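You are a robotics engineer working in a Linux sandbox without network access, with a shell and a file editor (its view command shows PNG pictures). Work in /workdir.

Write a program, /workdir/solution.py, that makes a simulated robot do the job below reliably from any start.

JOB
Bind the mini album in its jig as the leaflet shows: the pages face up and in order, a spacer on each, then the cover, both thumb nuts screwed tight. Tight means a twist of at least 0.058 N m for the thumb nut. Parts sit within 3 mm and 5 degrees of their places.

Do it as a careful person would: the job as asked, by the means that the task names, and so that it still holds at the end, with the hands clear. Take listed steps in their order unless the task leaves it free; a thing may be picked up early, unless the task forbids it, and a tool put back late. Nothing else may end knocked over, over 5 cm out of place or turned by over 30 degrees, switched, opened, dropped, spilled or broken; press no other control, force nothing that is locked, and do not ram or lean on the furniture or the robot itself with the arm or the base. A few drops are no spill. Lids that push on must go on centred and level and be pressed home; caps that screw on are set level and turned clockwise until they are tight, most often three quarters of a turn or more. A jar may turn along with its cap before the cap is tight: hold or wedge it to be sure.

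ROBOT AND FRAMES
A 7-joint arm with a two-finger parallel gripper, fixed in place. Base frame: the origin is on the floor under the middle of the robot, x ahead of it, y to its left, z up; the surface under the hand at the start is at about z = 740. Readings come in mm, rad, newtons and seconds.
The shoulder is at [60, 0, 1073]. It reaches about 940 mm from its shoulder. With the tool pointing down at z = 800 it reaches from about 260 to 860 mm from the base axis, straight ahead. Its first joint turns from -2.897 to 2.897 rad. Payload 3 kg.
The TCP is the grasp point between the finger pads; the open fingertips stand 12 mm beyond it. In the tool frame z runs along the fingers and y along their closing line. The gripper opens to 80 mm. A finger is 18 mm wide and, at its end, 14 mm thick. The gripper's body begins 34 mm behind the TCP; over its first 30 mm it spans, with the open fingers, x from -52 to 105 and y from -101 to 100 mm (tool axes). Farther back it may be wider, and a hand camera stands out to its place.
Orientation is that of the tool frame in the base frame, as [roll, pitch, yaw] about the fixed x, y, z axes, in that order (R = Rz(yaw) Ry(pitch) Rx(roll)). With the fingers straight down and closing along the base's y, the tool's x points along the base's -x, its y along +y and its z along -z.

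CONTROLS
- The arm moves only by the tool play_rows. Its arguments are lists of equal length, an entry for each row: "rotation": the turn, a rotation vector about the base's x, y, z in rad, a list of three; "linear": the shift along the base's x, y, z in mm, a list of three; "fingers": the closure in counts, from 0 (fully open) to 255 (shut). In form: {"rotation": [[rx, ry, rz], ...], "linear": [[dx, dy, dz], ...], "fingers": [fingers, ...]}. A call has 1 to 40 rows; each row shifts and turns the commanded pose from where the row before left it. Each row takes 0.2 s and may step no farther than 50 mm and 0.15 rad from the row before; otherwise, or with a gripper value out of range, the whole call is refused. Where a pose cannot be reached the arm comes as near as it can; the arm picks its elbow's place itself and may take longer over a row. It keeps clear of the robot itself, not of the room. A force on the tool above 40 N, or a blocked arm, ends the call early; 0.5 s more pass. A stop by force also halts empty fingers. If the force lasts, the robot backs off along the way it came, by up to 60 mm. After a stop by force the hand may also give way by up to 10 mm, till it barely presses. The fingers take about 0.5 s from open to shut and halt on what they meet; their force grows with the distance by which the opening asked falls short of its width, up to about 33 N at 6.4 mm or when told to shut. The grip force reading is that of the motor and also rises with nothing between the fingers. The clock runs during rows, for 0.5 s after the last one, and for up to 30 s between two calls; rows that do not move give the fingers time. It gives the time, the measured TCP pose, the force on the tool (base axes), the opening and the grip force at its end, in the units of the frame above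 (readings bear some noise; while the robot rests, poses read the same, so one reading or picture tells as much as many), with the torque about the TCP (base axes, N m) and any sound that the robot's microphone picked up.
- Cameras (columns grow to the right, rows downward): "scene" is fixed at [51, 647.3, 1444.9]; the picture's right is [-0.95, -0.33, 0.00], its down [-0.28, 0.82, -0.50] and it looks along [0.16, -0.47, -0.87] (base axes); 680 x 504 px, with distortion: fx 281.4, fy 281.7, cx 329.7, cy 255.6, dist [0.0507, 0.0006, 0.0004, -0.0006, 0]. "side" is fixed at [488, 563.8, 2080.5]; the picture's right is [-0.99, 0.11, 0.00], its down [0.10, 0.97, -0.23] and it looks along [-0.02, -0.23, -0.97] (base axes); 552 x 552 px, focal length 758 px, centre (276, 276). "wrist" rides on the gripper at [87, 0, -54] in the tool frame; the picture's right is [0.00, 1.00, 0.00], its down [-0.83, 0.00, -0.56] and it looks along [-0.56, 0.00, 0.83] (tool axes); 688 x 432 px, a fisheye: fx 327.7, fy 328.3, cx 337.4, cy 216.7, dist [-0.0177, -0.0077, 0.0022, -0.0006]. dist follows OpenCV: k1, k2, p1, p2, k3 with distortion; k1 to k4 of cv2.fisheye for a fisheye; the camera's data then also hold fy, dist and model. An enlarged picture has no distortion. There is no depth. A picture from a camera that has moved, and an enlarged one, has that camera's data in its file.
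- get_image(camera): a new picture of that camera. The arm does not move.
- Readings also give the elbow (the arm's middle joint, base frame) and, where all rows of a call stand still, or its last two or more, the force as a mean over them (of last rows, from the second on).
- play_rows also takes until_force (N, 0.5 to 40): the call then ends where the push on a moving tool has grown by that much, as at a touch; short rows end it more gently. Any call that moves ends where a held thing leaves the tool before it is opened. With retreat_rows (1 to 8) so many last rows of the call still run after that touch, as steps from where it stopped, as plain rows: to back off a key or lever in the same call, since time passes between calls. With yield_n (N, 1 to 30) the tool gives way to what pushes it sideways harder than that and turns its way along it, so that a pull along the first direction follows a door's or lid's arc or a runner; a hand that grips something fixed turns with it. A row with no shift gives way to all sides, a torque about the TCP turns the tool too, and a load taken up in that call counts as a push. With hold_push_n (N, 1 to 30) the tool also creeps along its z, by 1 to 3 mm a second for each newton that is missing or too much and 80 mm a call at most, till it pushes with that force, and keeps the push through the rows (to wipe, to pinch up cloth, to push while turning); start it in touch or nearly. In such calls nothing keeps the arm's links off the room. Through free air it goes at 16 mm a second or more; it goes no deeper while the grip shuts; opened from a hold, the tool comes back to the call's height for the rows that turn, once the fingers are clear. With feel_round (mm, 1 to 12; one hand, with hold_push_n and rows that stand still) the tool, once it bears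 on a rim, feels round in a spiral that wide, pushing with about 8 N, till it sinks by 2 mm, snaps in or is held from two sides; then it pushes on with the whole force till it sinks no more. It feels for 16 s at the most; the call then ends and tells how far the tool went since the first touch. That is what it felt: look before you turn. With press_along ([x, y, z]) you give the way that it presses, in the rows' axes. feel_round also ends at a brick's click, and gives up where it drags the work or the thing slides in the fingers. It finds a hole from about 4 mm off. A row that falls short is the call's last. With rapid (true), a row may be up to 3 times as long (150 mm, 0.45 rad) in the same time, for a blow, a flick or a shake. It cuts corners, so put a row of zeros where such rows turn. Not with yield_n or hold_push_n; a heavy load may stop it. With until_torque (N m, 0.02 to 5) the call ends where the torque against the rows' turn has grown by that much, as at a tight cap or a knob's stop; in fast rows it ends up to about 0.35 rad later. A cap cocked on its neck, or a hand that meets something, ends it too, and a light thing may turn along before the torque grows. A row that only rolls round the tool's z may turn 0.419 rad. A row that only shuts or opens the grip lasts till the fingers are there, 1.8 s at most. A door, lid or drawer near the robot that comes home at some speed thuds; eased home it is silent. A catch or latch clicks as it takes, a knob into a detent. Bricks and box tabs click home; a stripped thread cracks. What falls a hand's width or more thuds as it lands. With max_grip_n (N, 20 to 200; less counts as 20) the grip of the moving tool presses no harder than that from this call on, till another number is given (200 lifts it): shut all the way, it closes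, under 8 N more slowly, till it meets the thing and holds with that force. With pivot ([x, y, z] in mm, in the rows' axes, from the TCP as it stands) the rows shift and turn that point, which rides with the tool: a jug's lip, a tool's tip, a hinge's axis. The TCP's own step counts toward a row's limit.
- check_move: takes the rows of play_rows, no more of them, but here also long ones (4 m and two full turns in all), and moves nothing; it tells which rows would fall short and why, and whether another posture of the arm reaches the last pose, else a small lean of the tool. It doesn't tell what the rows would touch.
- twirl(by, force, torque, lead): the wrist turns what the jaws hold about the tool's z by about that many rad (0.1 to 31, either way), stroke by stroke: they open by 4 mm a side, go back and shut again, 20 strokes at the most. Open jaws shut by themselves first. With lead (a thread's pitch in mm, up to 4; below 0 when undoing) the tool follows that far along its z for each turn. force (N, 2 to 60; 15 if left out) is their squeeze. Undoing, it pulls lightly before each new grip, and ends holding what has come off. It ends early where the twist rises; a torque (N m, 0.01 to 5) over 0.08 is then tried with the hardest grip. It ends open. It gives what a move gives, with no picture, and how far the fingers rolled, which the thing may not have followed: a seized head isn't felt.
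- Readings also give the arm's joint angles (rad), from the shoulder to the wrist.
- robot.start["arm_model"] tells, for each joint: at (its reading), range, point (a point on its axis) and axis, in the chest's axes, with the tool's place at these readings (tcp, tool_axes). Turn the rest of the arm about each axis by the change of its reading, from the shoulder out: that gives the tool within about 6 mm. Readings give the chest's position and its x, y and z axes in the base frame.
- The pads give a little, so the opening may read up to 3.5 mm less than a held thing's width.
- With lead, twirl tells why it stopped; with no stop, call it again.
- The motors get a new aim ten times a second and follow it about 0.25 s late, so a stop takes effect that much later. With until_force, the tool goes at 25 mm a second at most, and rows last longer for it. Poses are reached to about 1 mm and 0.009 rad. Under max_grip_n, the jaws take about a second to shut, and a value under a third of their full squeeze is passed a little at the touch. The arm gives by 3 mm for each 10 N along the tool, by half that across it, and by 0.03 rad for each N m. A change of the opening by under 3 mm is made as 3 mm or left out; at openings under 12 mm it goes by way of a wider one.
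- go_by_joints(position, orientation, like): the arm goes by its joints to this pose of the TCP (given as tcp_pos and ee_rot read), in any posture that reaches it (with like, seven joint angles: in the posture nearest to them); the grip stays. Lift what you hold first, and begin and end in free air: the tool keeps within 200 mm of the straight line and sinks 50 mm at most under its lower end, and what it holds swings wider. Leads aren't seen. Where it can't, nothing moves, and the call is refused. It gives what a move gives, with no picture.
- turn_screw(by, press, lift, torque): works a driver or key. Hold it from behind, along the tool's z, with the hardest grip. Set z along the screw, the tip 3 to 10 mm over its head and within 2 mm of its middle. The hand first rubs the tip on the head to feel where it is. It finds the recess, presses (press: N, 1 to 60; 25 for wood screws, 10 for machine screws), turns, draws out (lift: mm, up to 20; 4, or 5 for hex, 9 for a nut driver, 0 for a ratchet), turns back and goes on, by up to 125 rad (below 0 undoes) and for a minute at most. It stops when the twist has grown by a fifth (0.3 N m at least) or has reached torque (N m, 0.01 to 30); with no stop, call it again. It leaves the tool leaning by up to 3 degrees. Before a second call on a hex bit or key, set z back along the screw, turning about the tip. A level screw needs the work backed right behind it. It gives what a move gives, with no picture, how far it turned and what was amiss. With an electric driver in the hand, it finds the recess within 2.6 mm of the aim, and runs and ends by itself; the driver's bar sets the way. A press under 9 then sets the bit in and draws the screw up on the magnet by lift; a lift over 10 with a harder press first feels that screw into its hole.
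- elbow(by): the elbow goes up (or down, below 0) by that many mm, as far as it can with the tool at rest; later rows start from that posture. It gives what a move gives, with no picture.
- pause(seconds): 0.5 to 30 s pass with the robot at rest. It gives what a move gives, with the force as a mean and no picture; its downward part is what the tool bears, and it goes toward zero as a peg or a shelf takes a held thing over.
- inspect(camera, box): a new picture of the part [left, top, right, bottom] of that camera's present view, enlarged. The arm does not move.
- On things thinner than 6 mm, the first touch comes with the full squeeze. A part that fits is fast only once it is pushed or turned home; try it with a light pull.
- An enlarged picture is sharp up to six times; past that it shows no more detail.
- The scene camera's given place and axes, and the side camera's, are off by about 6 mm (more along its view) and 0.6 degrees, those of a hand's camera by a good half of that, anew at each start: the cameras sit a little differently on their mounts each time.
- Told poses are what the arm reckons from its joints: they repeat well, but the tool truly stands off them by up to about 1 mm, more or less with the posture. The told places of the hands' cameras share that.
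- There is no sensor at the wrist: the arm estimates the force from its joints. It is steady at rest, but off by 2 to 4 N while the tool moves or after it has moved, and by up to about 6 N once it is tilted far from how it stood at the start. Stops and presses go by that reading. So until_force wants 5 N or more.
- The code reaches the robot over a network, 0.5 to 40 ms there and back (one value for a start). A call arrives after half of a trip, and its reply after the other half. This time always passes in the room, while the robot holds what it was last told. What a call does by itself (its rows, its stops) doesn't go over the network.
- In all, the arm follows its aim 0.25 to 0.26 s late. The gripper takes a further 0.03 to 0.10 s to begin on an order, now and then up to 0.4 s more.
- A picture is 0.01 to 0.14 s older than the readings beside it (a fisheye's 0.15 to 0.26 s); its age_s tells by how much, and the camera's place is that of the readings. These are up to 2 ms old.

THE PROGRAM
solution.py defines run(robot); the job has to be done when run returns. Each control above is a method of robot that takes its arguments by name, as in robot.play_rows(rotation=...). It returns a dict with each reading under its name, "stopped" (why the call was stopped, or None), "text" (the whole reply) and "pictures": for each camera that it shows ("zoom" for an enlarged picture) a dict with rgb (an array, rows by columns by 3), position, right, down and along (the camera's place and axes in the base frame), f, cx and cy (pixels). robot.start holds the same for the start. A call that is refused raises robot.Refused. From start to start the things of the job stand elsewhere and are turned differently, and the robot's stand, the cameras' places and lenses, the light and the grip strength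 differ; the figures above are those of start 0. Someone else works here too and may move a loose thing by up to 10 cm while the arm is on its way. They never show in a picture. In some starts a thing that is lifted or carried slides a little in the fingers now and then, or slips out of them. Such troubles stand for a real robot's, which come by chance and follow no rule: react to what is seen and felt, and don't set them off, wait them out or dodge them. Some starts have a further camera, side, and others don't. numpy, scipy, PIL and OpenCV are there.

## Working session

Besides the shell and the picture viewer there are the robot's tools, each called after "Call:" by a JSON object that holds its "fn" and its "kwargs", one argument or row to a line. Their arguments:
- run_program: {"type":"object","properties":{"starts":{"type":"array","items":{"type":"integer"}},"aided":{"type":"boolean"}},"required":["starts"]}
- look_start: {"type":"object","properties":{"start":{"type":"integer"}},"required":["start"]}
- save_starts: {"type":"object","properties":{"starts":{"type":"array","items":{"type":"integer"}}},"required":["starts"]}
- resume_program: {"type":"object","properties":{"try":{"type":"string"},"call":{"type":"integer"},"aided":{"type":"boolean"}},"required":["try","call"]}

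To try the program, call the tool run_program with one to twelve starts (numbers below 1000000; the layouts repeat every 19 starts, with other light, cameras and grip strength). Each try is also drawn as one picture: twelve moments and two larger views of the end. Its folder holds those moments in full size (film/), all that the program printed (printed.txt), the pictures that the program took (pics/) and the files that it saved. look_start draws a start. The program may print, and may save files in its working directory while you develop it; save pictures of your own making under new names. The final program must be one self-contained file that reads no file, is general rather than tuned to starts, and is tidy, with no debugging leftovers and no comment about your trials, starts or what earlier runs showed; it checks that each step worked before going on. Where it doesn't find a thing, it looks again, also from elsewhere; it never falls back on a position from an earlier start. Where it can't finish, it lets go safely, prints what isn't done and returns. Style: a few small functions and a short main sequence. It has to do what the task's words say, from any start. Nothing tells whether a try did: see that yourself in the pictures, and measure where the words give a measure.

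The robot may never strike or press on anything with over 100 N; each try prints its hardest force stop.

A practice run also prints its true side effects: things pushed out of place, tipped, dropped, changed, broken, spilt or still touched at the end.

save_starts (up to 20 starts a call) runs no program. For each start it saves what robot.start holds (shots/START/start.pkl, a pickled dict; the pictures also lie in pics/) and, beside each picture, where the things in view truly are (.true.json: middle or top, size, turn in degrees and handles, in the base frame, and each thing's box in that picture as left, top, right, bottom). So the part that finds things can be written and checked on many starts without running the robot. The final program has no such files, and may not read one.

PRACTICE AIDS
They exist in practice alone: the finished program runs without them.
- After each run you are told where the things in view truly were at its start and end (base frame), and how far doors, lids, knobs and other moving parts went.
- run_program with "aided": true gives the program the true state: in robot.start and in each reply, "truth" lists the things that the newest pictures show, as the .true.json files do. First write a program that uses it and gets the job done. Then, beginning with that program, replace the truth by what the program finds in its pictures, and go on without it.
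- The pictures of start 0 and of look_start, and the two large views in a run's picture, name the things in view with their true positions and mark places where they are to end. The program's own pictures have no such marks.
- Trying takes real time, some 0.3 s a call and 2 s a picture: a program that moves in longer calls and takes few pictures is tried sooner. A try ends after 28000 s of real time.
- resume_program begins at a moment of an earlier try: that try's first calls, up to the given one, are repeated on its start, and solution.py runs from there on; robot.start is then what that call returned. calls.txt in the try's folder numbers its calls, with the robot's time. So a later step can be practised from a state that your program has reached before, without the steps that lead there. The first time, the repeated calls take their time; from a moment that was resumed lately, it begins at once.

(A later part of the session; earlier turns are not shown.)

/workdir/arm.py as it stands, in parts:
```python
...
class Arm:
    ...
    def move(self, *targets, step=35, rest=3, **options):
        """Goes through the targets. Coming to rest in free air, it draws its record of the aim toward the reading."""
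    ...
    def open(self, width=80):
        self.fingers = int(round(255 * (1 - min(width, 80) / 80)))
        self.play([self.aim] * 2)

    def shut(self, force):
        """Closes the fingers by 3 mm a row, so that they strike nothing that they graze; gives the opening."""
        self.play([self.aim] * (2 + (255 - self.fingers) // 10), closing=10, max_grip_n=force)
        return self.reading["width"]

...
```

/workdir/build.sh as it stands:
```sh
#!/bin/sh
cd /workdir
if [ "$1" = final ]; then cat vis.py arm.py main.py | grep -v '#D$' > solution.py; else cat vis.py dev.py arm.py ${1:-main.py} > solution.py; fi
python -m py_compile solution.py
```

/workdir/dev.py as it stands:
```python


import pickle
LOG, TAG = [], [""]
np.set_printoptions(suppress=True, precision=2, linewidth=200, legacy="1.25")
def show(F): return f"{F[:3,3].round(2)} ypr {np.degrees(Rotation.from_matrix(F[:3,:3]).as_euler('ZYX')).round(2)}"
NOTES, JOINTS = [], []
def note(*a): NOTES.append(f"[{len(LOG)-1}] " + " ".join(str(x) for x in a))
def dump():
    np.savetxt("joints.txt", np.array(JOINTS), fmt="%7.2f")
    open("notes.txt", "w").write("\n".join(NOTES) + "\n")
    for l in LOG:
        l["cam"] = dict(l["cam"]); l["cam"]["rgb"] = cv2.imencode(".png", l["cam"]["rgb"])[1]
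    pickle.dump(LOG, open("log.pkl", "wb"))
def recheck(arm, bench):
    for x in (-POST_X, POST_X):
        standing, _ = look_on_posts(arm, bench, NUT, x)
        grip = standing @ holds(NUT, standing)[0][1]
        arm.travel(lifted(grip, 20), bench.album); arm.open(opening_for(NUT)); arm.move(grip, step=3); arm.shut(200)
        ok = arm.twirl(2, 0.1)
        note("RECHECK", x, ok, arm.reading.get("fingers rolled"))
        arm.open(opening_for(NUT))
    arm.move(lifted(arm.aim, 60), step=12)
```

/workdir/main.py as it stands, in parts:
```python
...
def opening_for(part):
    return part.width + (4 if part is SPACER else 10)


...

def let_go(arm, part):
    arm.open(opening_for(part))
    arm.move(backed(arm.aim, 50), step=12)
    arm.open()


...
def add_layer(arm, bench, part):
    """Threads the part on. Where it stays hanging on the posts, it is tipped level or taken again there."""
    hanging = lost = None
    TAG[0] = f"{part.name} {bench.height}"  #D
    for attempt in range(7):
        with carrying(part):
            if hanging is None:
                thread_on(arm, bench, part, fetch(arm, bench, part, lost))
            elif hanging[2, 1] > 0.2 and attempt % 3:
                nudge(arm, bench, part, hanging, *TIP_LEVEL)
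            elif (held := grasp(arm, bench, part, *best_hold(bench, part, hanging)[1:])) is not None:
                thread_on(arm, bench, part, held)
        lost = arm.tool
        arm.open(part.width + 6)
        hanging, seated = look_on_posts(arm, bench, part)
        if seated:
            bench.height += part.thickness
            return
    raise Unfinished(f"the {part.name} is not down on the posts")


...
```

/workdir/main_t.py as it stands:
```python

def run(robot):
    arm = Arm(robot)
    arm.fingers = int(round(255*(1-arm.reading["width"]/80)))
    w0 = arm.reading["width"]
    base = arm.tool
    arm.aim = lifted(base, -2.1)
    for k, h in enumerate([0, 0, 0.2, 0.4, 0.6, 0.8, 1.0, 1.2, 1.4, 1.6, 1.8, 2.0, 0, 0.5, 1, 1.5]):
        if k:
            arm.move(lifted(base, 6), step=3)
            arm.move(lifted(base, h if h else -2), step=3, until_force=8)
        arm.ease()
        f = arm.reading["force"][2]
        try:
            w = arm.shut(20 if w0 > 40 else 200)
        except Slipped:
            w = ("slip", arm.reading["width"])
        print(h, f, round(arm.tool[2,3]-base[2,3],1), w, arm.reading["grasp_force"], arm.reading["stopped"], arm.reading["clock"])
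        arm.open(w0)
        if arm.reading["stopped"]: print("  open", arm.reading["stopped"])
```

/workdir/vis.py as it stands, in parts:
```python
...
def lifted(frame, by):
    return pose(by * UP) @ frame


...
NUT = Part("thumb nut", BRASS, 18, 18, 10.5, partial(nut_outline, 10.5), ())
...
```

Call:
{"fn": "resume_program", "kwargs": {
  "try": "064_start231",
  "call": 190
}}

```text
start 231: the program ran to its end; ended at 529 s after 65 calls; force stops 2, the hardest at 94 N; side effects: none; picture: runs/069_start231/film.png
truly, at the start (base frame, mm): heart page middle [-13.0, 483.0, 755.0], turned 13.0 degrees; spacer strip middle [180.0, 317.0, 754.0], turned -17.0 degrees; star page middle [410.0, 399.0, 755.0], turned -12.0 degrees; spacer strip middle [190.0, 350.0, 754.0], turned -17.0 degrees; leaf page middle [3.0, 395.0, 755.0], turned 10.0 degrees; spacer strip middle [200.0, 382.0, 754.0], turned -17.0 degrees; butterfly page middle [439.0, 577.0, 755.0], turned -6.0 degrees; spacer strip middle [209.0, 415.0, 754.0], turned -17.0 degrees; flower page middle [-30.0, 572.0, 755.0], turned 9.0 degrees; spacer strip middle [219.0, 448.0, 754.0], turned -17.0 degrees; album cover middle [425.0, 488.0, 753.0], turned -8.0 degrees; thumb nut middle [105.0, 447.0, 746.0], turned 7.0 degrees; thumb nut middle [230.0, 587.0, 746.0], turned -69.0 degrees; spacer rest middle [200.0, 382.0, 746.0], turned -17.0 degrees; album back middle [213.0, 528.0, 778.0], turned 0.0 degrees; page rest middle [-13.0, 483.0, 746.0], turned 11.0 degrees
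truly, at the end (base frame, mm): heart page middle [213.0, 529.0, 762.0], turned 0.0 degrees; spacer strip middle [180.0, 317.0, 754.0], turned -17.0 degrees; star page middle [213.0, 529.0, 768.0], turned 0.0 degrees; spacer strip middle [190.0, 350.0, 754.0], turned -17.0 degrees; leaf page middle [181.0, 471.0, 760.0], turned 0.0 degrees; spacer strip middle [200.0, 382.0, 754.0], turned -17.0 degrees; butterfly page middle [439.0, 577.0, 755.0], turned -6.0 degrees; spacer strip middle [214.0, 550.0, 763.0], turned 0.0 degrees; flower page middle [-30.0, 572.0, 755.0], turned 9.0 degrees; spacer strip middle [214.0, 550.0, 769.0], turned 0.0 degrees; album cover middle [425.0, 488.0, 753.0], turned -8.0 degrees; thumb nut middle [105.0, 447.0, 746.0], turned 7.0 degrees; thumb nut middle [230.0, 587.0, 746.0], turned -69.0 degrees; album back middle [213.0, 529.0, 778.0], turned 0.0 degrees; spacer rest middle [200.0, 382.0, 746.0], turned -17.0 degrees; page rest middle [-13.0, 483.0, 746.0], turned 11.0 degrees
0 2.6 0.2 57.0 18.1 None 376.7
0 3.8 0.3 57.0 18.0 None 388.4
0.2 2.3 0.5 57.0 17.7 None 398.0
0.4 -0.4 0.5 0.0 18.0 None 407.8
  open stopped in row 1: the force on the tool passed its limit at 40 N (the readings are from after the stop); the commanded pose is now the measured one
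0.6 0.6 1.0 0.0 10.9 None 417.1
0.8 0.5 1.0 0.0 11.0 None 426.7
1.0 0.4 1.1 0.0 12.5 None 436.3
1.2 -0.7 1.1 0.0 12.1 None 445.8
1.4 -1.0 1.6 0.0 18.8 None 456.8
1.6 -0.5 1.5 0.9 0.1 None 467.0
1.8 0.5 2.0 0.0 12.8 None 476.6
2.0 0.0 2.1 0.0 5.4 None 486.2
0 -0.2 -0.2 0.0 5.6 None 498.8
  open stopped in row 1: the force on the tool passed its limit at 94 N (the readings are from after the stop); the commanded pose is now the measured one
0.5 0.5 0.5 0.9 0.1 None 508.9
1 0.7 0.9 0.0 12.0 None 518.5
1.5 0.1 1.9 0.0 13.5 None 528.1
```

Call:
{"fn": "resume_program", "kwargs": {
  "try": "043_start9",
  "call": 225
}}

```text
refused: try: one of 063_start232, 063_start231, 063_start233, 063_start229, 064_start232, 064_start231, 064_start228, 065_start231, 066_start231, 067_start231, 068_start231, 069_start231
```

```bash
cd /workdir && python - <<'E'
s=open('arm.py').read()
s=s.replace('''    def shut(self, force):''','''    def release(self, width):
        """Opens to this width. Empty fingers stay shut, so that they do not sweep against what lies round them."""
        self.open(min(width, 2 * self.reading["width"]))

    def shut(self, force):''')
open('arm.py','w').write(s)
s=open('main.py').read()
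s=s.replace('''def let_go(arm, part):
    arm.open(opening_for(part))''','''def let_go(arm, part):
    arm.release(opening_for(part))''')
s=s.replace('''        arm.open(part.width + 6)
''','''        arm.release(part.width + 6)
''')
s=s.replace('''        lost = arm.tool
        arm.open(opening_for(NUT))''','''        lost = arm.tool
        arm.release(opening_for(NUT))''')
open('main.py','w').write(s)
s=open('main_t.py').read()
s=s.replace('''        arm.open(w0)
''','''        arm.release(w0)
''').replace('''            arm.move(lifted(base, 6), step=3)
''','''            arm.move(lifted(base, 12), step=3); arm.open(w0)
''')
open('main_t.py','w').write(s)
E
diff main.py main_v064.py; grep -h "twirl" runs/055_start23[5-7]/notes.txt | cut -c1-200 | head -8; ./build.sh main_t.py
```

```text
184c184
<     arm.release(opening_for(part))
---
>     arm.open(opening_for(part))
200d199
<     arm.ease()
380c379
<         arm.release(part.width + 6)
---
>         arm.open(part.width + 6)
476c475
<         arm.release(opening_for(NUT))
---
>         arm.open(opening_for(NUT))grep: runs/055_start23[5-7]/notes.txt: No such file or directory
```

Call:
{"fn": "resume_program", "kwargs": {
  "try": "064_start231",
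  "call": 190
}}

```text
start 231: the program ran to its end; ended at 551 s after 80 calls; force stops 2, the hardest at 40 N; side effects: none; picture: runs/070_start231/film.png
truly, at the start (base frame, mm): heart page middle [-13.0, 483.0, 755.0], turned 13.0 degrees; spacer strip middle [180.0, 317.0, 754.0], turned -17.0 degrees; star page middle [410.0, 399.0, 755.0], turned -12.0 degrees; spacer strip middle [190.0, 350.0, 754.0], turned -17.0 degrees; leaf page middle [3.0, 395.0, 755.0], turned 10.0 degrees; spacer strip middle [200.0, 382.0, 754.0], turned -17.0 degrees; butterfly page middle [439.0, 577.0, 755.0], turned -6.0 degrees; spacer strip middle [209.0, 415.0, 754.0], turned -17.0 degrees; flower page middle [-30.0, 572.0, 755.0], turned 9.0 degrees; spacer strip middle [219.0, 448.0, 754.0], turned -17.0 degrees; album cover middle [425.0, 488.0, 753.0], turned -8.0 degrees; thumb nut middle [105.0, 447.0, 746.0], turned 7.0 degrees; thumb nut middle [230.0, 587.0, 746.0], turned -69.0 degrees; spacer rest middle [200.0, 382.0, 746.0], turned -17.0 degrees; album back middle [213.0, 528.0, 778.0], turned 0.0 degrees; page rest middle [-13.0, 483.0, 746.0], turned 11.0 degrees
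truly, at the end (base frame, mm): heart page middle [213.0, 528.0, 762.0], turned 0.0 degrees; spacer strip middle [180.0, 316.0, 754.0], turned -17.0 degrees; star page middle [214.0, 528.0, 768.0], turned 0.0 degrees; spacer strip middle [190.0, 349.0, 754.0], turned -17.0 degrees; leaf page middle [181.0, 478.0, 763.0], turned -1.0 degrees; spacer strip middle [200.0, 381.0, 754.0], turned -17.0 degrees; butterfly page middle [439.0, 577.0, 755.0], turned -6.0 degrees; spacer strip middle [214.0, 549.0, 763.0], turned 0.0 degrees; flower page middle [-30.0, 572.0, 755.0], turned 9.0 degrees; spacer strip middle [214.0, 548.0, 769.0], turned 0.0 degrees; album cover middle [425.0, 488.0, 753.0], turned -8.0 degrees; thumb nut middle [105.0, 447.0, 746.0], turned 8.0 degrees; thumb nut middle [230.0, 587.0, 746.0], turned -69.0 degrees; album back middle [213.0, 528.0, 778.0], turned 0.0 degrees; spacer rest middle [200.0, 381.0, 746.0], turned -17.0 degrees; page rest middle [-13.0, 483.0, 746.0], turned 11.0 degrees
0 2.6 0.2 57.0 18.1 None 376.7
0 -0.2 0.3 57.0 17.8 None 390.0
0.2 0.7 0.1 57.0 17.6 None 401.3
  open stopped in row 2: the force on the tool passed its limit at 40 N (the readings are from after the stop); the commanded pose is now the measured one
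0.4 0.9 0.9 ('slip', 54.6) 0.0 stopped in row 4: the held thing left the tool; the commanded pose is now the measured one 408.3
0.6 -0.1 1.2 0.0 0.0 stopped in row 22: the force on the tool passed its limit at 40 N (the readings are from after the stop); the commanded pose is now the measured one 419.6
0.8 -0.2 1.2 0.0 18.1 None 432.0
1.0 0.1 1.2 0.0 11.5 None 443.5
1.2 0.9 1.9 0.0 11.6 None 455.2
1.4 0.2 1.9 0.0 7.3 None 466.7
1.6 0.4 1.6 0.0 13.3 None 478.0
1.8 0.8 2.0 0.0 8.5 None 489.4
2.0 -0.3 1.8 0.0 11.8 None 500.7
0 1.4 -0.7 0.0 18.1 None 515.5
0.5 0.1 0.7 0.0 13.0 None 527.1
1 0.3 1.3 0.0 8.7 None 538.4
1.5 0.3 1.6 0.0 12.1 None 550.1
```

```bash
cd /workdir && for f in vis arm main; do cp $f.py ${f}_v071.py; done; (cat main.py stage2.py; echo "SEED = 3") > main_stage.py; ./build.sh main_stage.py; cat ep.py | head -40
```

```text
import sys,glob,re,numpy as np
def nums(s): return [np.array(x.split(),float) for x in re.findall(r'\[([-\d. e]+)\]',s)[1:]]
def I(a): return ','.join(str(int(round(x))) for x in a)
lim=int(sys.argv[2])
for f in sorted(glob.glob(f'runs/{sys.argv[1]}*/notes.txt')):
    L=open(f).read().split('\n'); eps=[]
    for l in L:
        k=l.split(']')[0][1:]
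        if 'STAGED' in l: eps.append([l.split('STAGED ')[1]])
        elif 'left the' in l: eps.append(['NATURAL'])
        elif not eps or eps[-1][-1]=='OK': continue
        elif ' hold ' in l: n=nums(l); eps[-1].append(f'| {k}:({I(n[0])};{I(n[1])}) g{n[2][0]:.0f}')
        elif ' touch ' in l: eps[-1].append(f't{nums(l)[0][2]:.0f}')
        elif ' slid ' in l: eps[-1].append('s'+l.split()[2].split('.')[0])
        elif ' close ' in l and float(re.search(r' ([\d.]+) \[',l)[1])<.55: eps[-1].append('noclose')
        elif 'at grip' in l: eps[-1].append(f'G{np.linalg.norm(nums(l)[0]):.0f}')
        elif 'FAILED' in l: eps[-1].append('F'+l.split()[-1].split('.')[0])
        elif 'as far as' in l: eps[-1].append('reach')
        elif ' level ' in l: eps[-1].append('.')
        elif 'PLACED' in l:
            n=nums(l); q=max(map(float,re.findall(r'\[([\d., ]+)\] [\d.]+$',l)[0].split(',')))
            if q>.45: eps[-1].append(f'P{k}({I(n[0])};{n[1][2]:.0f})')
            if q>.45 and abs(n[0][2])<2.5 and eps[-1][-2]=='.': eps[-1].append('OK')
    print('==',f.split('/')[1],len(eps),open(f.replace('notes','printed')).read().strip()[:60])
    for e in eps:
        if sum(x[0] in '|P' for x in e)>=lim: print(' ',' '.join(e).replace(' .','.')[:420])
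```

Call:
{"fn": "run_program", "kwargs": {
  "starts": [228,229,230,231,232,233],
  "aided": true
}}

```text
start 228: the program ran to its end; ended at 924 s after 430 calls; force stops 0; side effects: none; picture: runs/071_start228/film.png
truly, at the start (base frame, mm): heart page middle [331.0, 414.0, 755.0], turned -29.0 degrees; spacer strip middle [408.0, 176.0, 754.0], turned -37.0 degrees; star page middle [570.0, 105.0, 755.0], turned -64.0 degrees; spacer strip middle [428.0, 204.0, 754.0], turned -37.0 degrees; leaf page middle [285.0, 337.0, 755.0], turned -32.0 degrees; spacer strip middle [449.0, 231.0, 754.0], turned -37.0 degrees; butterfly page middle [726.0, 193.0, 755.0], turned -58.0 degrees; spacer strip middle [469.0, 258.0, 754.0], turned -37.0 degrees; flower page middle [377.0, 491.0, 755.0], turned -33.0 degrees; spacer strip middle [489.0, 285.0, 754.0], turned -37.0 degrees; album cover middle [648.0, 149.0, 753.0], turned -60.0 degrees; thumb nut middle [436.0, 554.0, 746.0], turned 18.0 degrees; thumb nut middle [597.0, 430.0, 746.0], turned 108.0 degrees
truly, at the end (base frame, mm): heart page middle [559.0, 328.0, 762.0], turned -45.0 degrees; spacer strip middle [613.0, 380.0, 742.0], turned -53.0 degrees; star page middle [560.0, 328.0, 768.0], turned -45.0 degrees; spacer strip middle [574.0, 343.0, 769.0], turned -45.0 degrees; leaf page middle [560.0, 328.0, 774.0], turned -45.0 degrees; spacer strip middle [574.0, 343.0, 775.0], turned -45.0 degrees; butterfly page middle [559.0, 328.0, 779.0], turned -45.0 degrees; spacer strip middle [574.0, 343.0, 763.0], turned -45.0 degrees; flower page middle [377.0, 491.0, 755.0], turned -33.0 degrees; spacer strip middle [635.0, 395.0, 742.0], turned -52.0 degrees; album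 cover middle [648.0, 149.0, 753.0], turned -60.0 degrees; thumb nut middle [436.0, 554.0, 746.0], turned 18.0 degrees; thumb nut middle [617.0, 446.0, 746.0], turned 112.0 degrees; page rest middle [648.0, 149.0, 746.0], turned -61.0 degrees; album back middle [559.0, 328.0, 778.0], turned -45.0 degrees; spacer rest middle [449.0, 232.0, 746.0], turned -37.0 degrees
Stopped: no spacer strip could be found and taken

start 229: the program ran to its end; ended at 956 s after 472 calls; force stops 0; side effects: none; picture: runs/071_start229/film.png
truly, at the start (base frame, mm): heart page middle [358.0, 368.0, 755.0], turned -47.0 degrees; spacer strip middle [434.0, 168.0, 754.0], turned -43.0 degrees; star page middle [607.0, 46.0, 755.0], turned -50.0 degrees; spacer strip middle [457.0, 193.0, 754.0], turned -43.0 degrees; leaf page middle [290.0, 309.0, 755.0], turned -50.0 degrees; spacer strip middle [480.0, 218.0, 754.0], turned -43.0 degrees; butterfly page middle [739.0, 168.0, 755.0], turned -44.0 degrees; spacer strip middle [504.0, 243.0, 754.0], turned -43.0 degrees; flower page middle [425.0, 428.0, 755.0], turned -51.0 degrees; spacer strip middle [527.0, 268.0, 754.0], turned -43.0 degrees; album cover middle [673.0, 107.0, 753.0], turned -46.0 degrees; thumb nut middle [482.0, 518.0, 746.0], turned -86.0 degrees; thumb nut middle [589.0, 406.0, 746.0], turned -87.0 degrees; spacer rest middle [480.0, 218.0, 746.0], turned -43.0 degrees; page rest middle [358.0, 368.0, 746.0], turned -49.0 degrees; album back middle [595.0, 293.0, 778.0], turned -45.0 degrees
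truly, at the end (base frame, mm): heart page middle [595.0, 293.0, 762.0], turned -45.0 degrees; spacer strip middle [610.0, 308.0, 786.0], turned -45.0 degrees; star page middle [595.0, 293.0, 768.0], turned -45.0 degrees; spacer strip middle [609.0, 308.0, 780.0], turned -45.0 degrees; leaf page middle [595.0, 293.0, 773.0], turned -45.0 degrees; spacer strip middle [609.0, 308.0, 769.0], turned -45.0 degrees; butterfly page middle [594.0, 293.0, 779.0], turned -45.0 degrees; spacer strip middle [610.0, 308.0, 763.0], turned -45.0 degrees; flower page middle [594.0, 293.0, 785.0], turned -45.0 degrees; spacer strip middle [609.0, 308.0, 774.0], turned -45.0 degrees; album cover middle [594.0, 293.0, 790.0], turned -45.0 degrees; thumb nut middle [482.0, 518.0, 746.0], turned -86.0 degrees; thumb nut middle [589.0, 406.0, 746.0], turned -87.0 degrees; album back middle [595.0, 293.0, 778.0], turned -45.0 degrees; spacer rest middle [466.0, 204.0, 746.0], turned -44.0 degrees; page rest middle [673.0, 107.0, 746.0], turned -47.0 degrees
all layers on

start 230: the program ran to its end; ended at 997 s after 484 calls; force stops 0; side effects: none; picture: runs/071_start230/film.png
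truly, at the start (base frame, mm): heart page middle [262.0, 381.0, 755.0], turned -42.0 degrees; spacer strip middle [362.0, 169.0, 754.0], turned -41.0 degrees; star page middle [532.0, 13.0, 755.0], turned -54.0 degrees; spacer strip middle [384.0, 194.0, 754.0], turned -41.0 degrees; leaf page middle [199.0, 316.0, 755.0], turned -45.0 degrees; spacer strip middle [407.0, 220.0, 754.0], turned -41.0 degrees; butterfly page middle [672.0, 125.0, 755.0], turned -48.0 degrees; spacer strip middle [429.0, 245.0, 754.0], turned -41.0 degrees; flower page middle [324.0, 445.0, 755.0], turned -46.0 degrees; spacer strip middle [451.0, 271.0, 754.0], turned -41.0 degrees; album cover middle [602.0, 69.0, 753.0], turned -50.0 degrees; thumb nut middle [648.0, 286.0, 746.0], turned 63.0 degrees; thumb nut middle [497.0, 160.0, 746.0], turned 32.0 degrees; page rest middle [602.0, 69.0, 746.0], turned -51.0 degrees; spacer rest middle [407.0, 220.0, 746.0], turned -41.0 degrees; album back middle [524.0, 293.0, 778.0], turned -45.0 degrees
truly, at the end (base frame, mm): heart page middle [524.0, 294.0, 762.0], turned -45.0 degrees; spacer strip middle [540.0, 308.0, 780.0], turned -45.0 degrees; star page middle [525.0, 293.0, 768.0], turned -45.0 degrees; spacer strip middle [539.0, 308.0, 774.0], turned -45.0 degrees; leaf page middle [524.0, 294.0, 773.0], turned -45.0 degrees; spacer strip middle [539.0, 308.0, 769.0], turned -45.0 degrees; butterfly page middle [525.0, 294.0, 779.0], turned -45.0 degrees; spacer strip middle [539.0, 308.0, 763.0], turned -45.0 degrees; flower page middle [525.0, 294.0, 785.0], turned -45.0 degrees; spacer strip middle [539.0, 309.0, 786.0], turned -45.0 degrees; album cover middle [525.0, 294.0, 790.0], turned -45.0 degrees; thumb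 nut middle [648.0, 286.0, 746.0], turned 63.0 degrees; thumb nut middle [497.0, 160.0, 746.0], turned 32.0 degrees; album back middle [524.0, 294.0, 778.0], turned -45.0 degrees; spacer rest middle [410.0, 223.0, 746.0], turned -41.0 degrees; page rest middle [602.0, 69.0, 746.0], turned -51.0 degrees
all layers on

start 231: the program ran to its end; ended at 1431 s after 681 calls; force stops 0; side effects: none; picture: runs/071_start231/film.png
truly, at the start (base frame, mm): heart page middle [-13.0, 483.0, 755.0], turned 13.0 degrees; spacer strip middle [180.0, 317.0, 754.0], turned -17.0 degrees; star page middle [410.0, 399.0, 755.0], turned -12.0 degrees; spacer strip middle [190.0, 350.0, 754.0], turned -17.0 degrees; leaf page middle [3.0, 395.0, 755.0], turned 10.0 degrees; spacer strip middle [200.0, 382.0, 754.0], turned -17.0 degrees; butterfly page middle [439.0, 577.0, 755.0], turned -6.0 degrees; spacer strip middle [209.0, 415.0, 754.0], turned -17.0 degrees; flower page middle [-30.0, 572.0, 755.0], turned 9.0 degrees; spacer strip middle [219.0, 448.0, 754.0], turned -17.0 degrees; album cover middle [425.0, 488.0, 753.0], turned -8.0 degrees; thumb nut middle [105.0, 447.0, 746.0], turned 7.0 degrees; thumb nut middle [230.0, 587.0, 746.0], turned -69.0 degrees; spacer rest middle [200.0, 382.0, 746.0], turned -17.0 degrees; album back middle [213.0, 528.0, 778.0], turned 0.0 degrees; page rest middle [-13.0, 483.0, 746.0], turned 11.0 degrees
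truly, at the end (base frame, mm): heart page middle [213.0, 528.0, 762.0], turned 0.0 degrees; spacer strip middle [213.0, 549.0, 774.0], turned 0.0 degrees; star page middle [213.0, 528.0, 768.0], turned 0.0 degrees; spacer strip middle [213.0, 549.0, 769.0], turned 0.0 degrees; leaf page middle [213.0, 529.0, 773.0], turned 0.0 degrees; spacer strip middle [213.0, 549.0, 763.0], turned 0.0 degrees; butterfly page middle [213.0, 528.0, 779.0], turned 0.0 degrees; spacer strip middle [213.0, 549.0, 780.0], turned 0.0 degrees; flower page middle [213.0, 528.0, 785.0], turned 0.0 degrees; spacer strip middle [213.0, 549.0, 786.0], turned 0.0 degrees; album cover middle [213.0, 528.0, 790.0], turned 0.0 degrees; thumb nut middle [105.0, 447.0, 746.0], turned 7.0 degrees; thumb nut middle [230.0, 587.0, 746.0], turned -69.0 degrees; album back middle [213.0, 528.0, 778.0], turned 0.0 degrees; spacer rest middle [199.0, 388.0, 746.0], turned -17.0 degrees; leaflet middle [178.0, 758.0, 873.0], turned 4.0 degrees
all layers on

start 232: the program ran to its end; ended at 921 s after 458 calls; force stops 0; side effects: none; picture: runs/071_start232/film.png
truly, at the start (base frame, mm): heart page middle [333.0, 427.0, 755.0], turned -39.0 degrees; spacer strip middle [375.0, 146.0, 754.0], turned -26.0 degrees; star page middle [584.0, 44.0, 755.0], turned -57.0 degrees; spacer strip middle [390.0, 177.0, 754.0], turned -26.0 degrees; leaf page middle [275.0, 359.0, 755.0], turned -42.0 degrees; spacer strip middle [405.0, 207.0, 754.0], turned -26.0 degrees; butterfly page middle [729.0, 151.0, 755.0], turned -51.0 degrees; spacer strip middle [420.0, 238.0, 754.0], turned -26.0 degrees; flower page middle [392.0, 495.0, 755.0], turned -43.0 degrees; spacer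 strip middle [435.0, 268.0, 754.0], turned -26.0 degrees; album cover middle [656.0, 98.0, 753.0], turned -53.0 degrees; thumb nut middle [656.0, 275.0, 746.0], turned -68.0 degrees; thumb nut middle [500.0, 120.0, 746.0], turned 55.0 degrees; page rest middle [656.0, 98.0, 746.0], turned -54.0 degrees; spacer rest middle [405.0, 207.0, 746.0], turned -26.0 degrees; album back middle [524.0, 293.0, 778.0], turned -45.0 degrees
truly, at the end (base frame, mm): heart page middle [524.0, 294.0, 762.0], turned -45.0 degrees; spacer strip middle [539.0, 308.0, 780.0], turned -45.0 degrees; star page middle [523.0, 294.0, 768.0], turned -46.0 degrees; spacer strip middle [538.0, 308.0, 774.0], turned -45.0 degrees; leaf page middle [524.0, 294.0, 773.0], turned -45.0 degrees; spacer strip middle [538.0, 308.0, 769.0], turned -45.0 degrees; butterfly page middle [524.0, 294.0, 779.0], turned -45.0 degrees; spacer strip middle [468.0, 276.0, 748.0], turned -45.0 degrees; flower page middle [524.0, 294.0, 785.0], turned -45.0 degrees; spacer strip middle [539.0, 308.0, 763.0], turned -45.0 degrees; album cover middle [656.0, 98.0, 753.0], turned -53.0 degrees; thumb nut middle [656.0, 275.0, 746.0], turned -68.0 degrees; thumb nut middle [500.0, 120.0, 746.0], turned 55.0 degrees; album back middle [524.0, 294.0, 778.0], turned -45.0 degrees; page rest middle [656.0, 98.0, 746.0], turned -54.0 degrees; spacer rest middle [405.0, 207.0, 746.0], turned -26.0 degrees
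Stopped: no spacer strip could be found and taken

start 233: the program ran to its end; ended at 587 s after 311 calls; force stops 0; side effects: none; picture: runs/071_start233/film.png
truly, at the start (base frame, mm): heart page middle [218.0, 456.0, 755.0], turned -44.0 degrees; spacer strip middle [319.0, 201.0, 754.0], turned -32.0 degrees; star page middle [496.0, 78.0, 755.0], turned -43.0 degrees; spacer strip middle [337.0, 230.0, 754.0], turned -32.0 degrees; leaf page middle [154.0, 393.0, 755.0], turned -47.0 degrees; spacer strip middle [355.0, 259.0, 754.0], turned -32.0 degrees; butterfly page middle [612.0, 216.0, 755.0], turned -37.0 degrees; spacer strip middle [373.0, 287.0, 754.0], turned -32.0 degrees; flower page middle [283.0, 519.0, 755.0], turned -48.0 degrees; spacer strip middle [392.0, 316.0, 754.0], turned -32.0 degrees; album cover middle [554.0, 147.0, 753.0], turned -39.0 degrees; thumb nut middle [455.0, 451.0, 746.0], turned -90.0 degrees; thumb nut middle [540.0, 373.0, 746.0], turned -166.0 degrees; page rest middle [218.0, 456.0, 746.0], turned -46.0 degrees; pine tree card middle [74.0, 892.0, 791.0], turned -45.0 degrees
truly, at the end (base frame, mm): heart page middle [453.0, 364.0, 762.0], turned -45.0 degrees; spacer strip middle [467.0, 379.0, 786.0], turned -45.0 degrees; star page middle [452.0, 364.0, 768.0], turned -45.0 degrees; spacer strip middle [467.0, 379.0, 780.0], turned -45.0 degrees; leaf page middle [453.0, 365.0, 773.0], turned -45.0 degrees; spacer strip middle [467.0, 379.0, 769.0], turned -45.0 degrees; butterfly page middle [453.0, 364.0, 779.0], turned -45.0 degrees; spacer strip middle [467.0, 379.0, 763.0], turned -45.0 degrees; flower page middle [453.0, 364.0, 785.0], turned -45.0 degrees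; spacer strip middle [467.0, 379.0, 774.0], turned -45.0 degrees; album cover middle [453.0, 364.0, 790.0], turned -45.0 degrees; thumb nut middle [455.0, 451.0, 746.0], turned -90.0 degrees; thumb nut middle [540.0, 373.0, 746.0], turned -166.0 degrees; album back middle [453.0, 364.0, 778.0], turned -45.0 degrees; spacer rest middle [355.0, 259.0, 746.0], turned -32.0 degrees; leaflet middle [585.0, 586.0, 873.0], turned -34.0 degrees
all layers on
```

```bash
cd /workdir && python ep.py 071 2
```

```text
== 071_start228 7 Stopped: no spacer strip could be found and taken
  heart page 0 59 | 12:(-54,-26,5;4,0,0) g2 G0..... P19(0,0,0;0) OK
  spacer strip 2 1 P22(0,-1,37;-0) G0 F0 | 25:(0,15,6;-10,0,0) g-4 G5 F20 | 27:(-2,16,4;-10,0,0) g-1 G0.... P33(0,0,0;0) OK
  star page 6 35 | 37:(25,-28,7;-3,0,0) g-2 G7 F68 | 39:(25,-27,6;-3,1,13) g1 t-2 s-30 | 40:(24,-51,3;-4,0,9) g-0 G0..... P47(0,0,0;0) OK
  spacer strip 8 -4 P50(0,0,-2;-0) | 51:(2,72,-6;-11,-8,1) g1 t-9 s3 | 52:(-5,-180,-5;8,0,0) g97 G0.... P58(0,0,0;-0) OK
  leaf page 12 0 P61(0,1,15;17) t-12 s0 P62(0,1,0;-0) | 63:(-9,-147,-4;8,0,0) g67 G0
  spacer strip 14 16 | 66:(0,7,18;0,1,0) g-3 t3 s-15 | 67:(-1,-4,20;0,0,0) g-2 G0.... P73(0,0,0;-0) OK
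  spacer strip 20 -3 | 84:(1,68,-9;-4,0,0) g-2 t-2 s3 | 85:(4,67,-4;-6,0,0) g-3 t-6 s10 | 86:(1,77,-7;-4,3,0) g7 G1 F0 | 88:(-1,70,-5;-12,-8,1) g-4 t-9 s10 | 91:(3,85,-12;-8,0,0) g11 t-3 s-10 | 92:(1,76,-15;-8,0,0) g3 G4 F19 | 95:(0,72,-11;-9,-3,0) g-3 G1 F0
== 071_start229 5 all layers on
  spacer strip 2 5 | 19:(-1,1,11;1,0,0) g1 G1.... P25(0,0,1;-0) OK
  leaf page 12 68 | 43:(-50,-46,6;-1,0,0) g-6 G3 F68 | 45:(-50,-47,7;-1,0,16) g2 t-4 s-30 | 46:(-50,-58,3;-2,0,0) g-6 G3 F68 | 48:(-51,-58,1;-2,0,0) g-6 t4 s-17 | 49:(-51,-75,-3;-2,0,0) g-5 G6 F67 | 51:(-51,-76,0;-2,0,0) g-3 G6 F67 | 53:(-51,-76,-1;-2,0,0) g-4 t3 s-25 | 54:(-52,-100,-1;-2,0,0) g6 G1.... P60(0,0,0;-0) OK
  spacer strip 14 2 | 64:(0,6,21;0,1,0) g-0 t1 s-15 | 65:(0,-6,20;-1,3,0) g-1 G1..... P72(0,0,1;-0) OK
  spacer strip 20 -2 | 83:(-2,76,-14;1,0,0) g6 G1........ P93(0,0,0;-0) OK
  album cover 30 4 P113(4,-2,5;14) t0 s0 P114(4,-4,4;15) t0 s0 P115(4,-4,4;15) G1.... P121(0,0,-1;-1) OK
== 071_start230 6 all layers on
  heart page 0 -3 P11(4,0,21;47) t-12 s0 | 13:(3,-12,7;0,0,0) g4 G0.... P19(0,0,1;0) OK
  spacer strip 2 5 | 23:(1,6,8;0,0,0) g-1 t2 s-15 | 24:(0,-7,11;0,0,0) g1 G0.... P30(0,0,1;-0) OK
  leaf page 12 3 | 48:(-2,-12,16;0,0,0) g1 G1.... P54(0,0,1;-0) OK
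  spacer strip 14 64 | 58:(-14,-44,53;-5,-29,1) g24 noclose | 60:(-8,-40,5;-2,0,0) g-7 t-1 s-25 | 61:(-8,-60,3;1,0,0) g-1 G2 F0 | 63:(-8,-55,1;1,0,0) g-3 G5 F20 | 65:(-28,-166,-4;5,0,0) g89 G1.... P71(0,0,0;-0) OK
  flower page 24 2 | 95:(-1,-11,28;0,0,0) g0 G2.... P101(0,0,0;-0) OK
  album cover 30 3 P111(2,-2,5;14) t-1 s0 P112(2,-4,4;14) t-0 s0 P113(2,-3,4;14) G1.... P119(0,1,-1;-1) OK
== 071_start231 9 all layers on
  heart page 0 2 P11(-3,-1,21;47) t-12 s0 | 13:(-4,-12,7;-1,0,0) g3 G0.... P19(0,0,1;-0) OK
  spacer strip 2 105 | 23:(-3,-88,3;-13,0,0) g14 noclose G1 F0 | 25:(-14,-147,-5;-17,0,0) g61 G0..... P32(0,0,0;-0) OK
  star page 6 5 | 36:(2,-12,9;0,0,0) g-2 G3 F67 | 38:(3,-12,9;0,0,0) g-1 G3 F67 | 40:(2,-11,9;0,0,0) g-1 t-1 s4 | 41:(3,-11,9;0,0,0) g-1 G1.... P47(0,0,0;-0) OK
  spacer strip 8 8 P50(0,0,-2;0) | 51:(-1,10,13;0,0,0) g-2 t3 s-18 | 52:(1,-9,16;0,0,0) g1 G0.... P58(0,0,1;-0) OK
  leaf page 12 9 | 62:(-8,-13,16;1,0,0) g0 G2..... P69(0,0,0;-0) OK
  spacer strip 14 -1 P72(1,-1,23;-0) G0.................. P92(0,0,0;-0) OK
  butterfly page 18 0 P95(1,0,11;29) t-12 s0 | 97:(3,-6,21;7,0,0) g-0 G1.... P103(0,0,0;1) OK
  flower page 24 8 P127(-8,-3,7;23) t-2 s0 | 129:(-8,-63,9;16,-5,19) g-5 t10 s-25 | 130:(-6,-73,-3;14,0,0) g-5 G13 F67 | 132:(-5,-73,2;13,0,0) g-2 t2 s-25 | 134:(3,-98,-6;14,0,0) g4 G2 F51 | 136:(2,-102,0;14,0,0) g6 G0.... P142(0,0,0;-0) OK
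  album cover 30 5 P152(6,-2,5;14) t-1 s0 P153(6,-2,5;14) t-1 s0 P154(6,-3,5;14) G1.... P160(-1,0,-1;-1) OK
== 071_start232 6 Stopped: no spacer strip could be found and taken
  heart page 0 2 P11(-2,-2,20;46) t-1 s0 P12(-2,-3,20;45) t-12 s0 | 14:(1,-12,4;1,0,0) g0 G1.... P20(0,0,0;0) OK
  spacer strip 2 90 | 24:(-44,-81,-2;19,0,0) g11 G0.... P30(0,0,0;-0) OK
  star page 6 59 | 34:(52,-32,4;-3,0,0) g-5 G1.... P40(0,0,0;0) OK
  spacer strip 8 105 | 44:(-13,-84,-2;11,0,0) g8 G1.... P50(0,0,0;-0) OK
  butterfly page 18 -3 P67(-3,-3,10;29) t-1 s0 | 69:(-3,-11,21;0,0,0) g-0 G2.... P75(0,0,0;0) OK
  flower page 24 2 P85(-1,-1,8;22) t-8 s0 P86(0,-2,9;8) G1.............................. P118(0,0,0;-0) OK
== 071_start233 1 all layers on
  spacer strip 14 4 | 48:(0,2,21;1,-2,0) g-1 t0 s-11 | 49:(0,-8,20;2,2,0) g-1 G0.... P55(0,-1,0;-0) OK
```

```bash
cd /workdir && ./build.sh final && awk 'length>120' solution.py; grep -n "note(\|TAG\|LOG\|#D\|dump\|JOINTS\|open(\"" solution.py; python -m pyflakes solution.py 2>&1 | head; wc -l solution.py; md5sum solution.py; cp solution.py final_v072.py
```

```text
python3.13: No module named pyflakes
1134 solution.py
3fc9bcbf8ccb808d484edfc24e9b94ca  solution.py
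```

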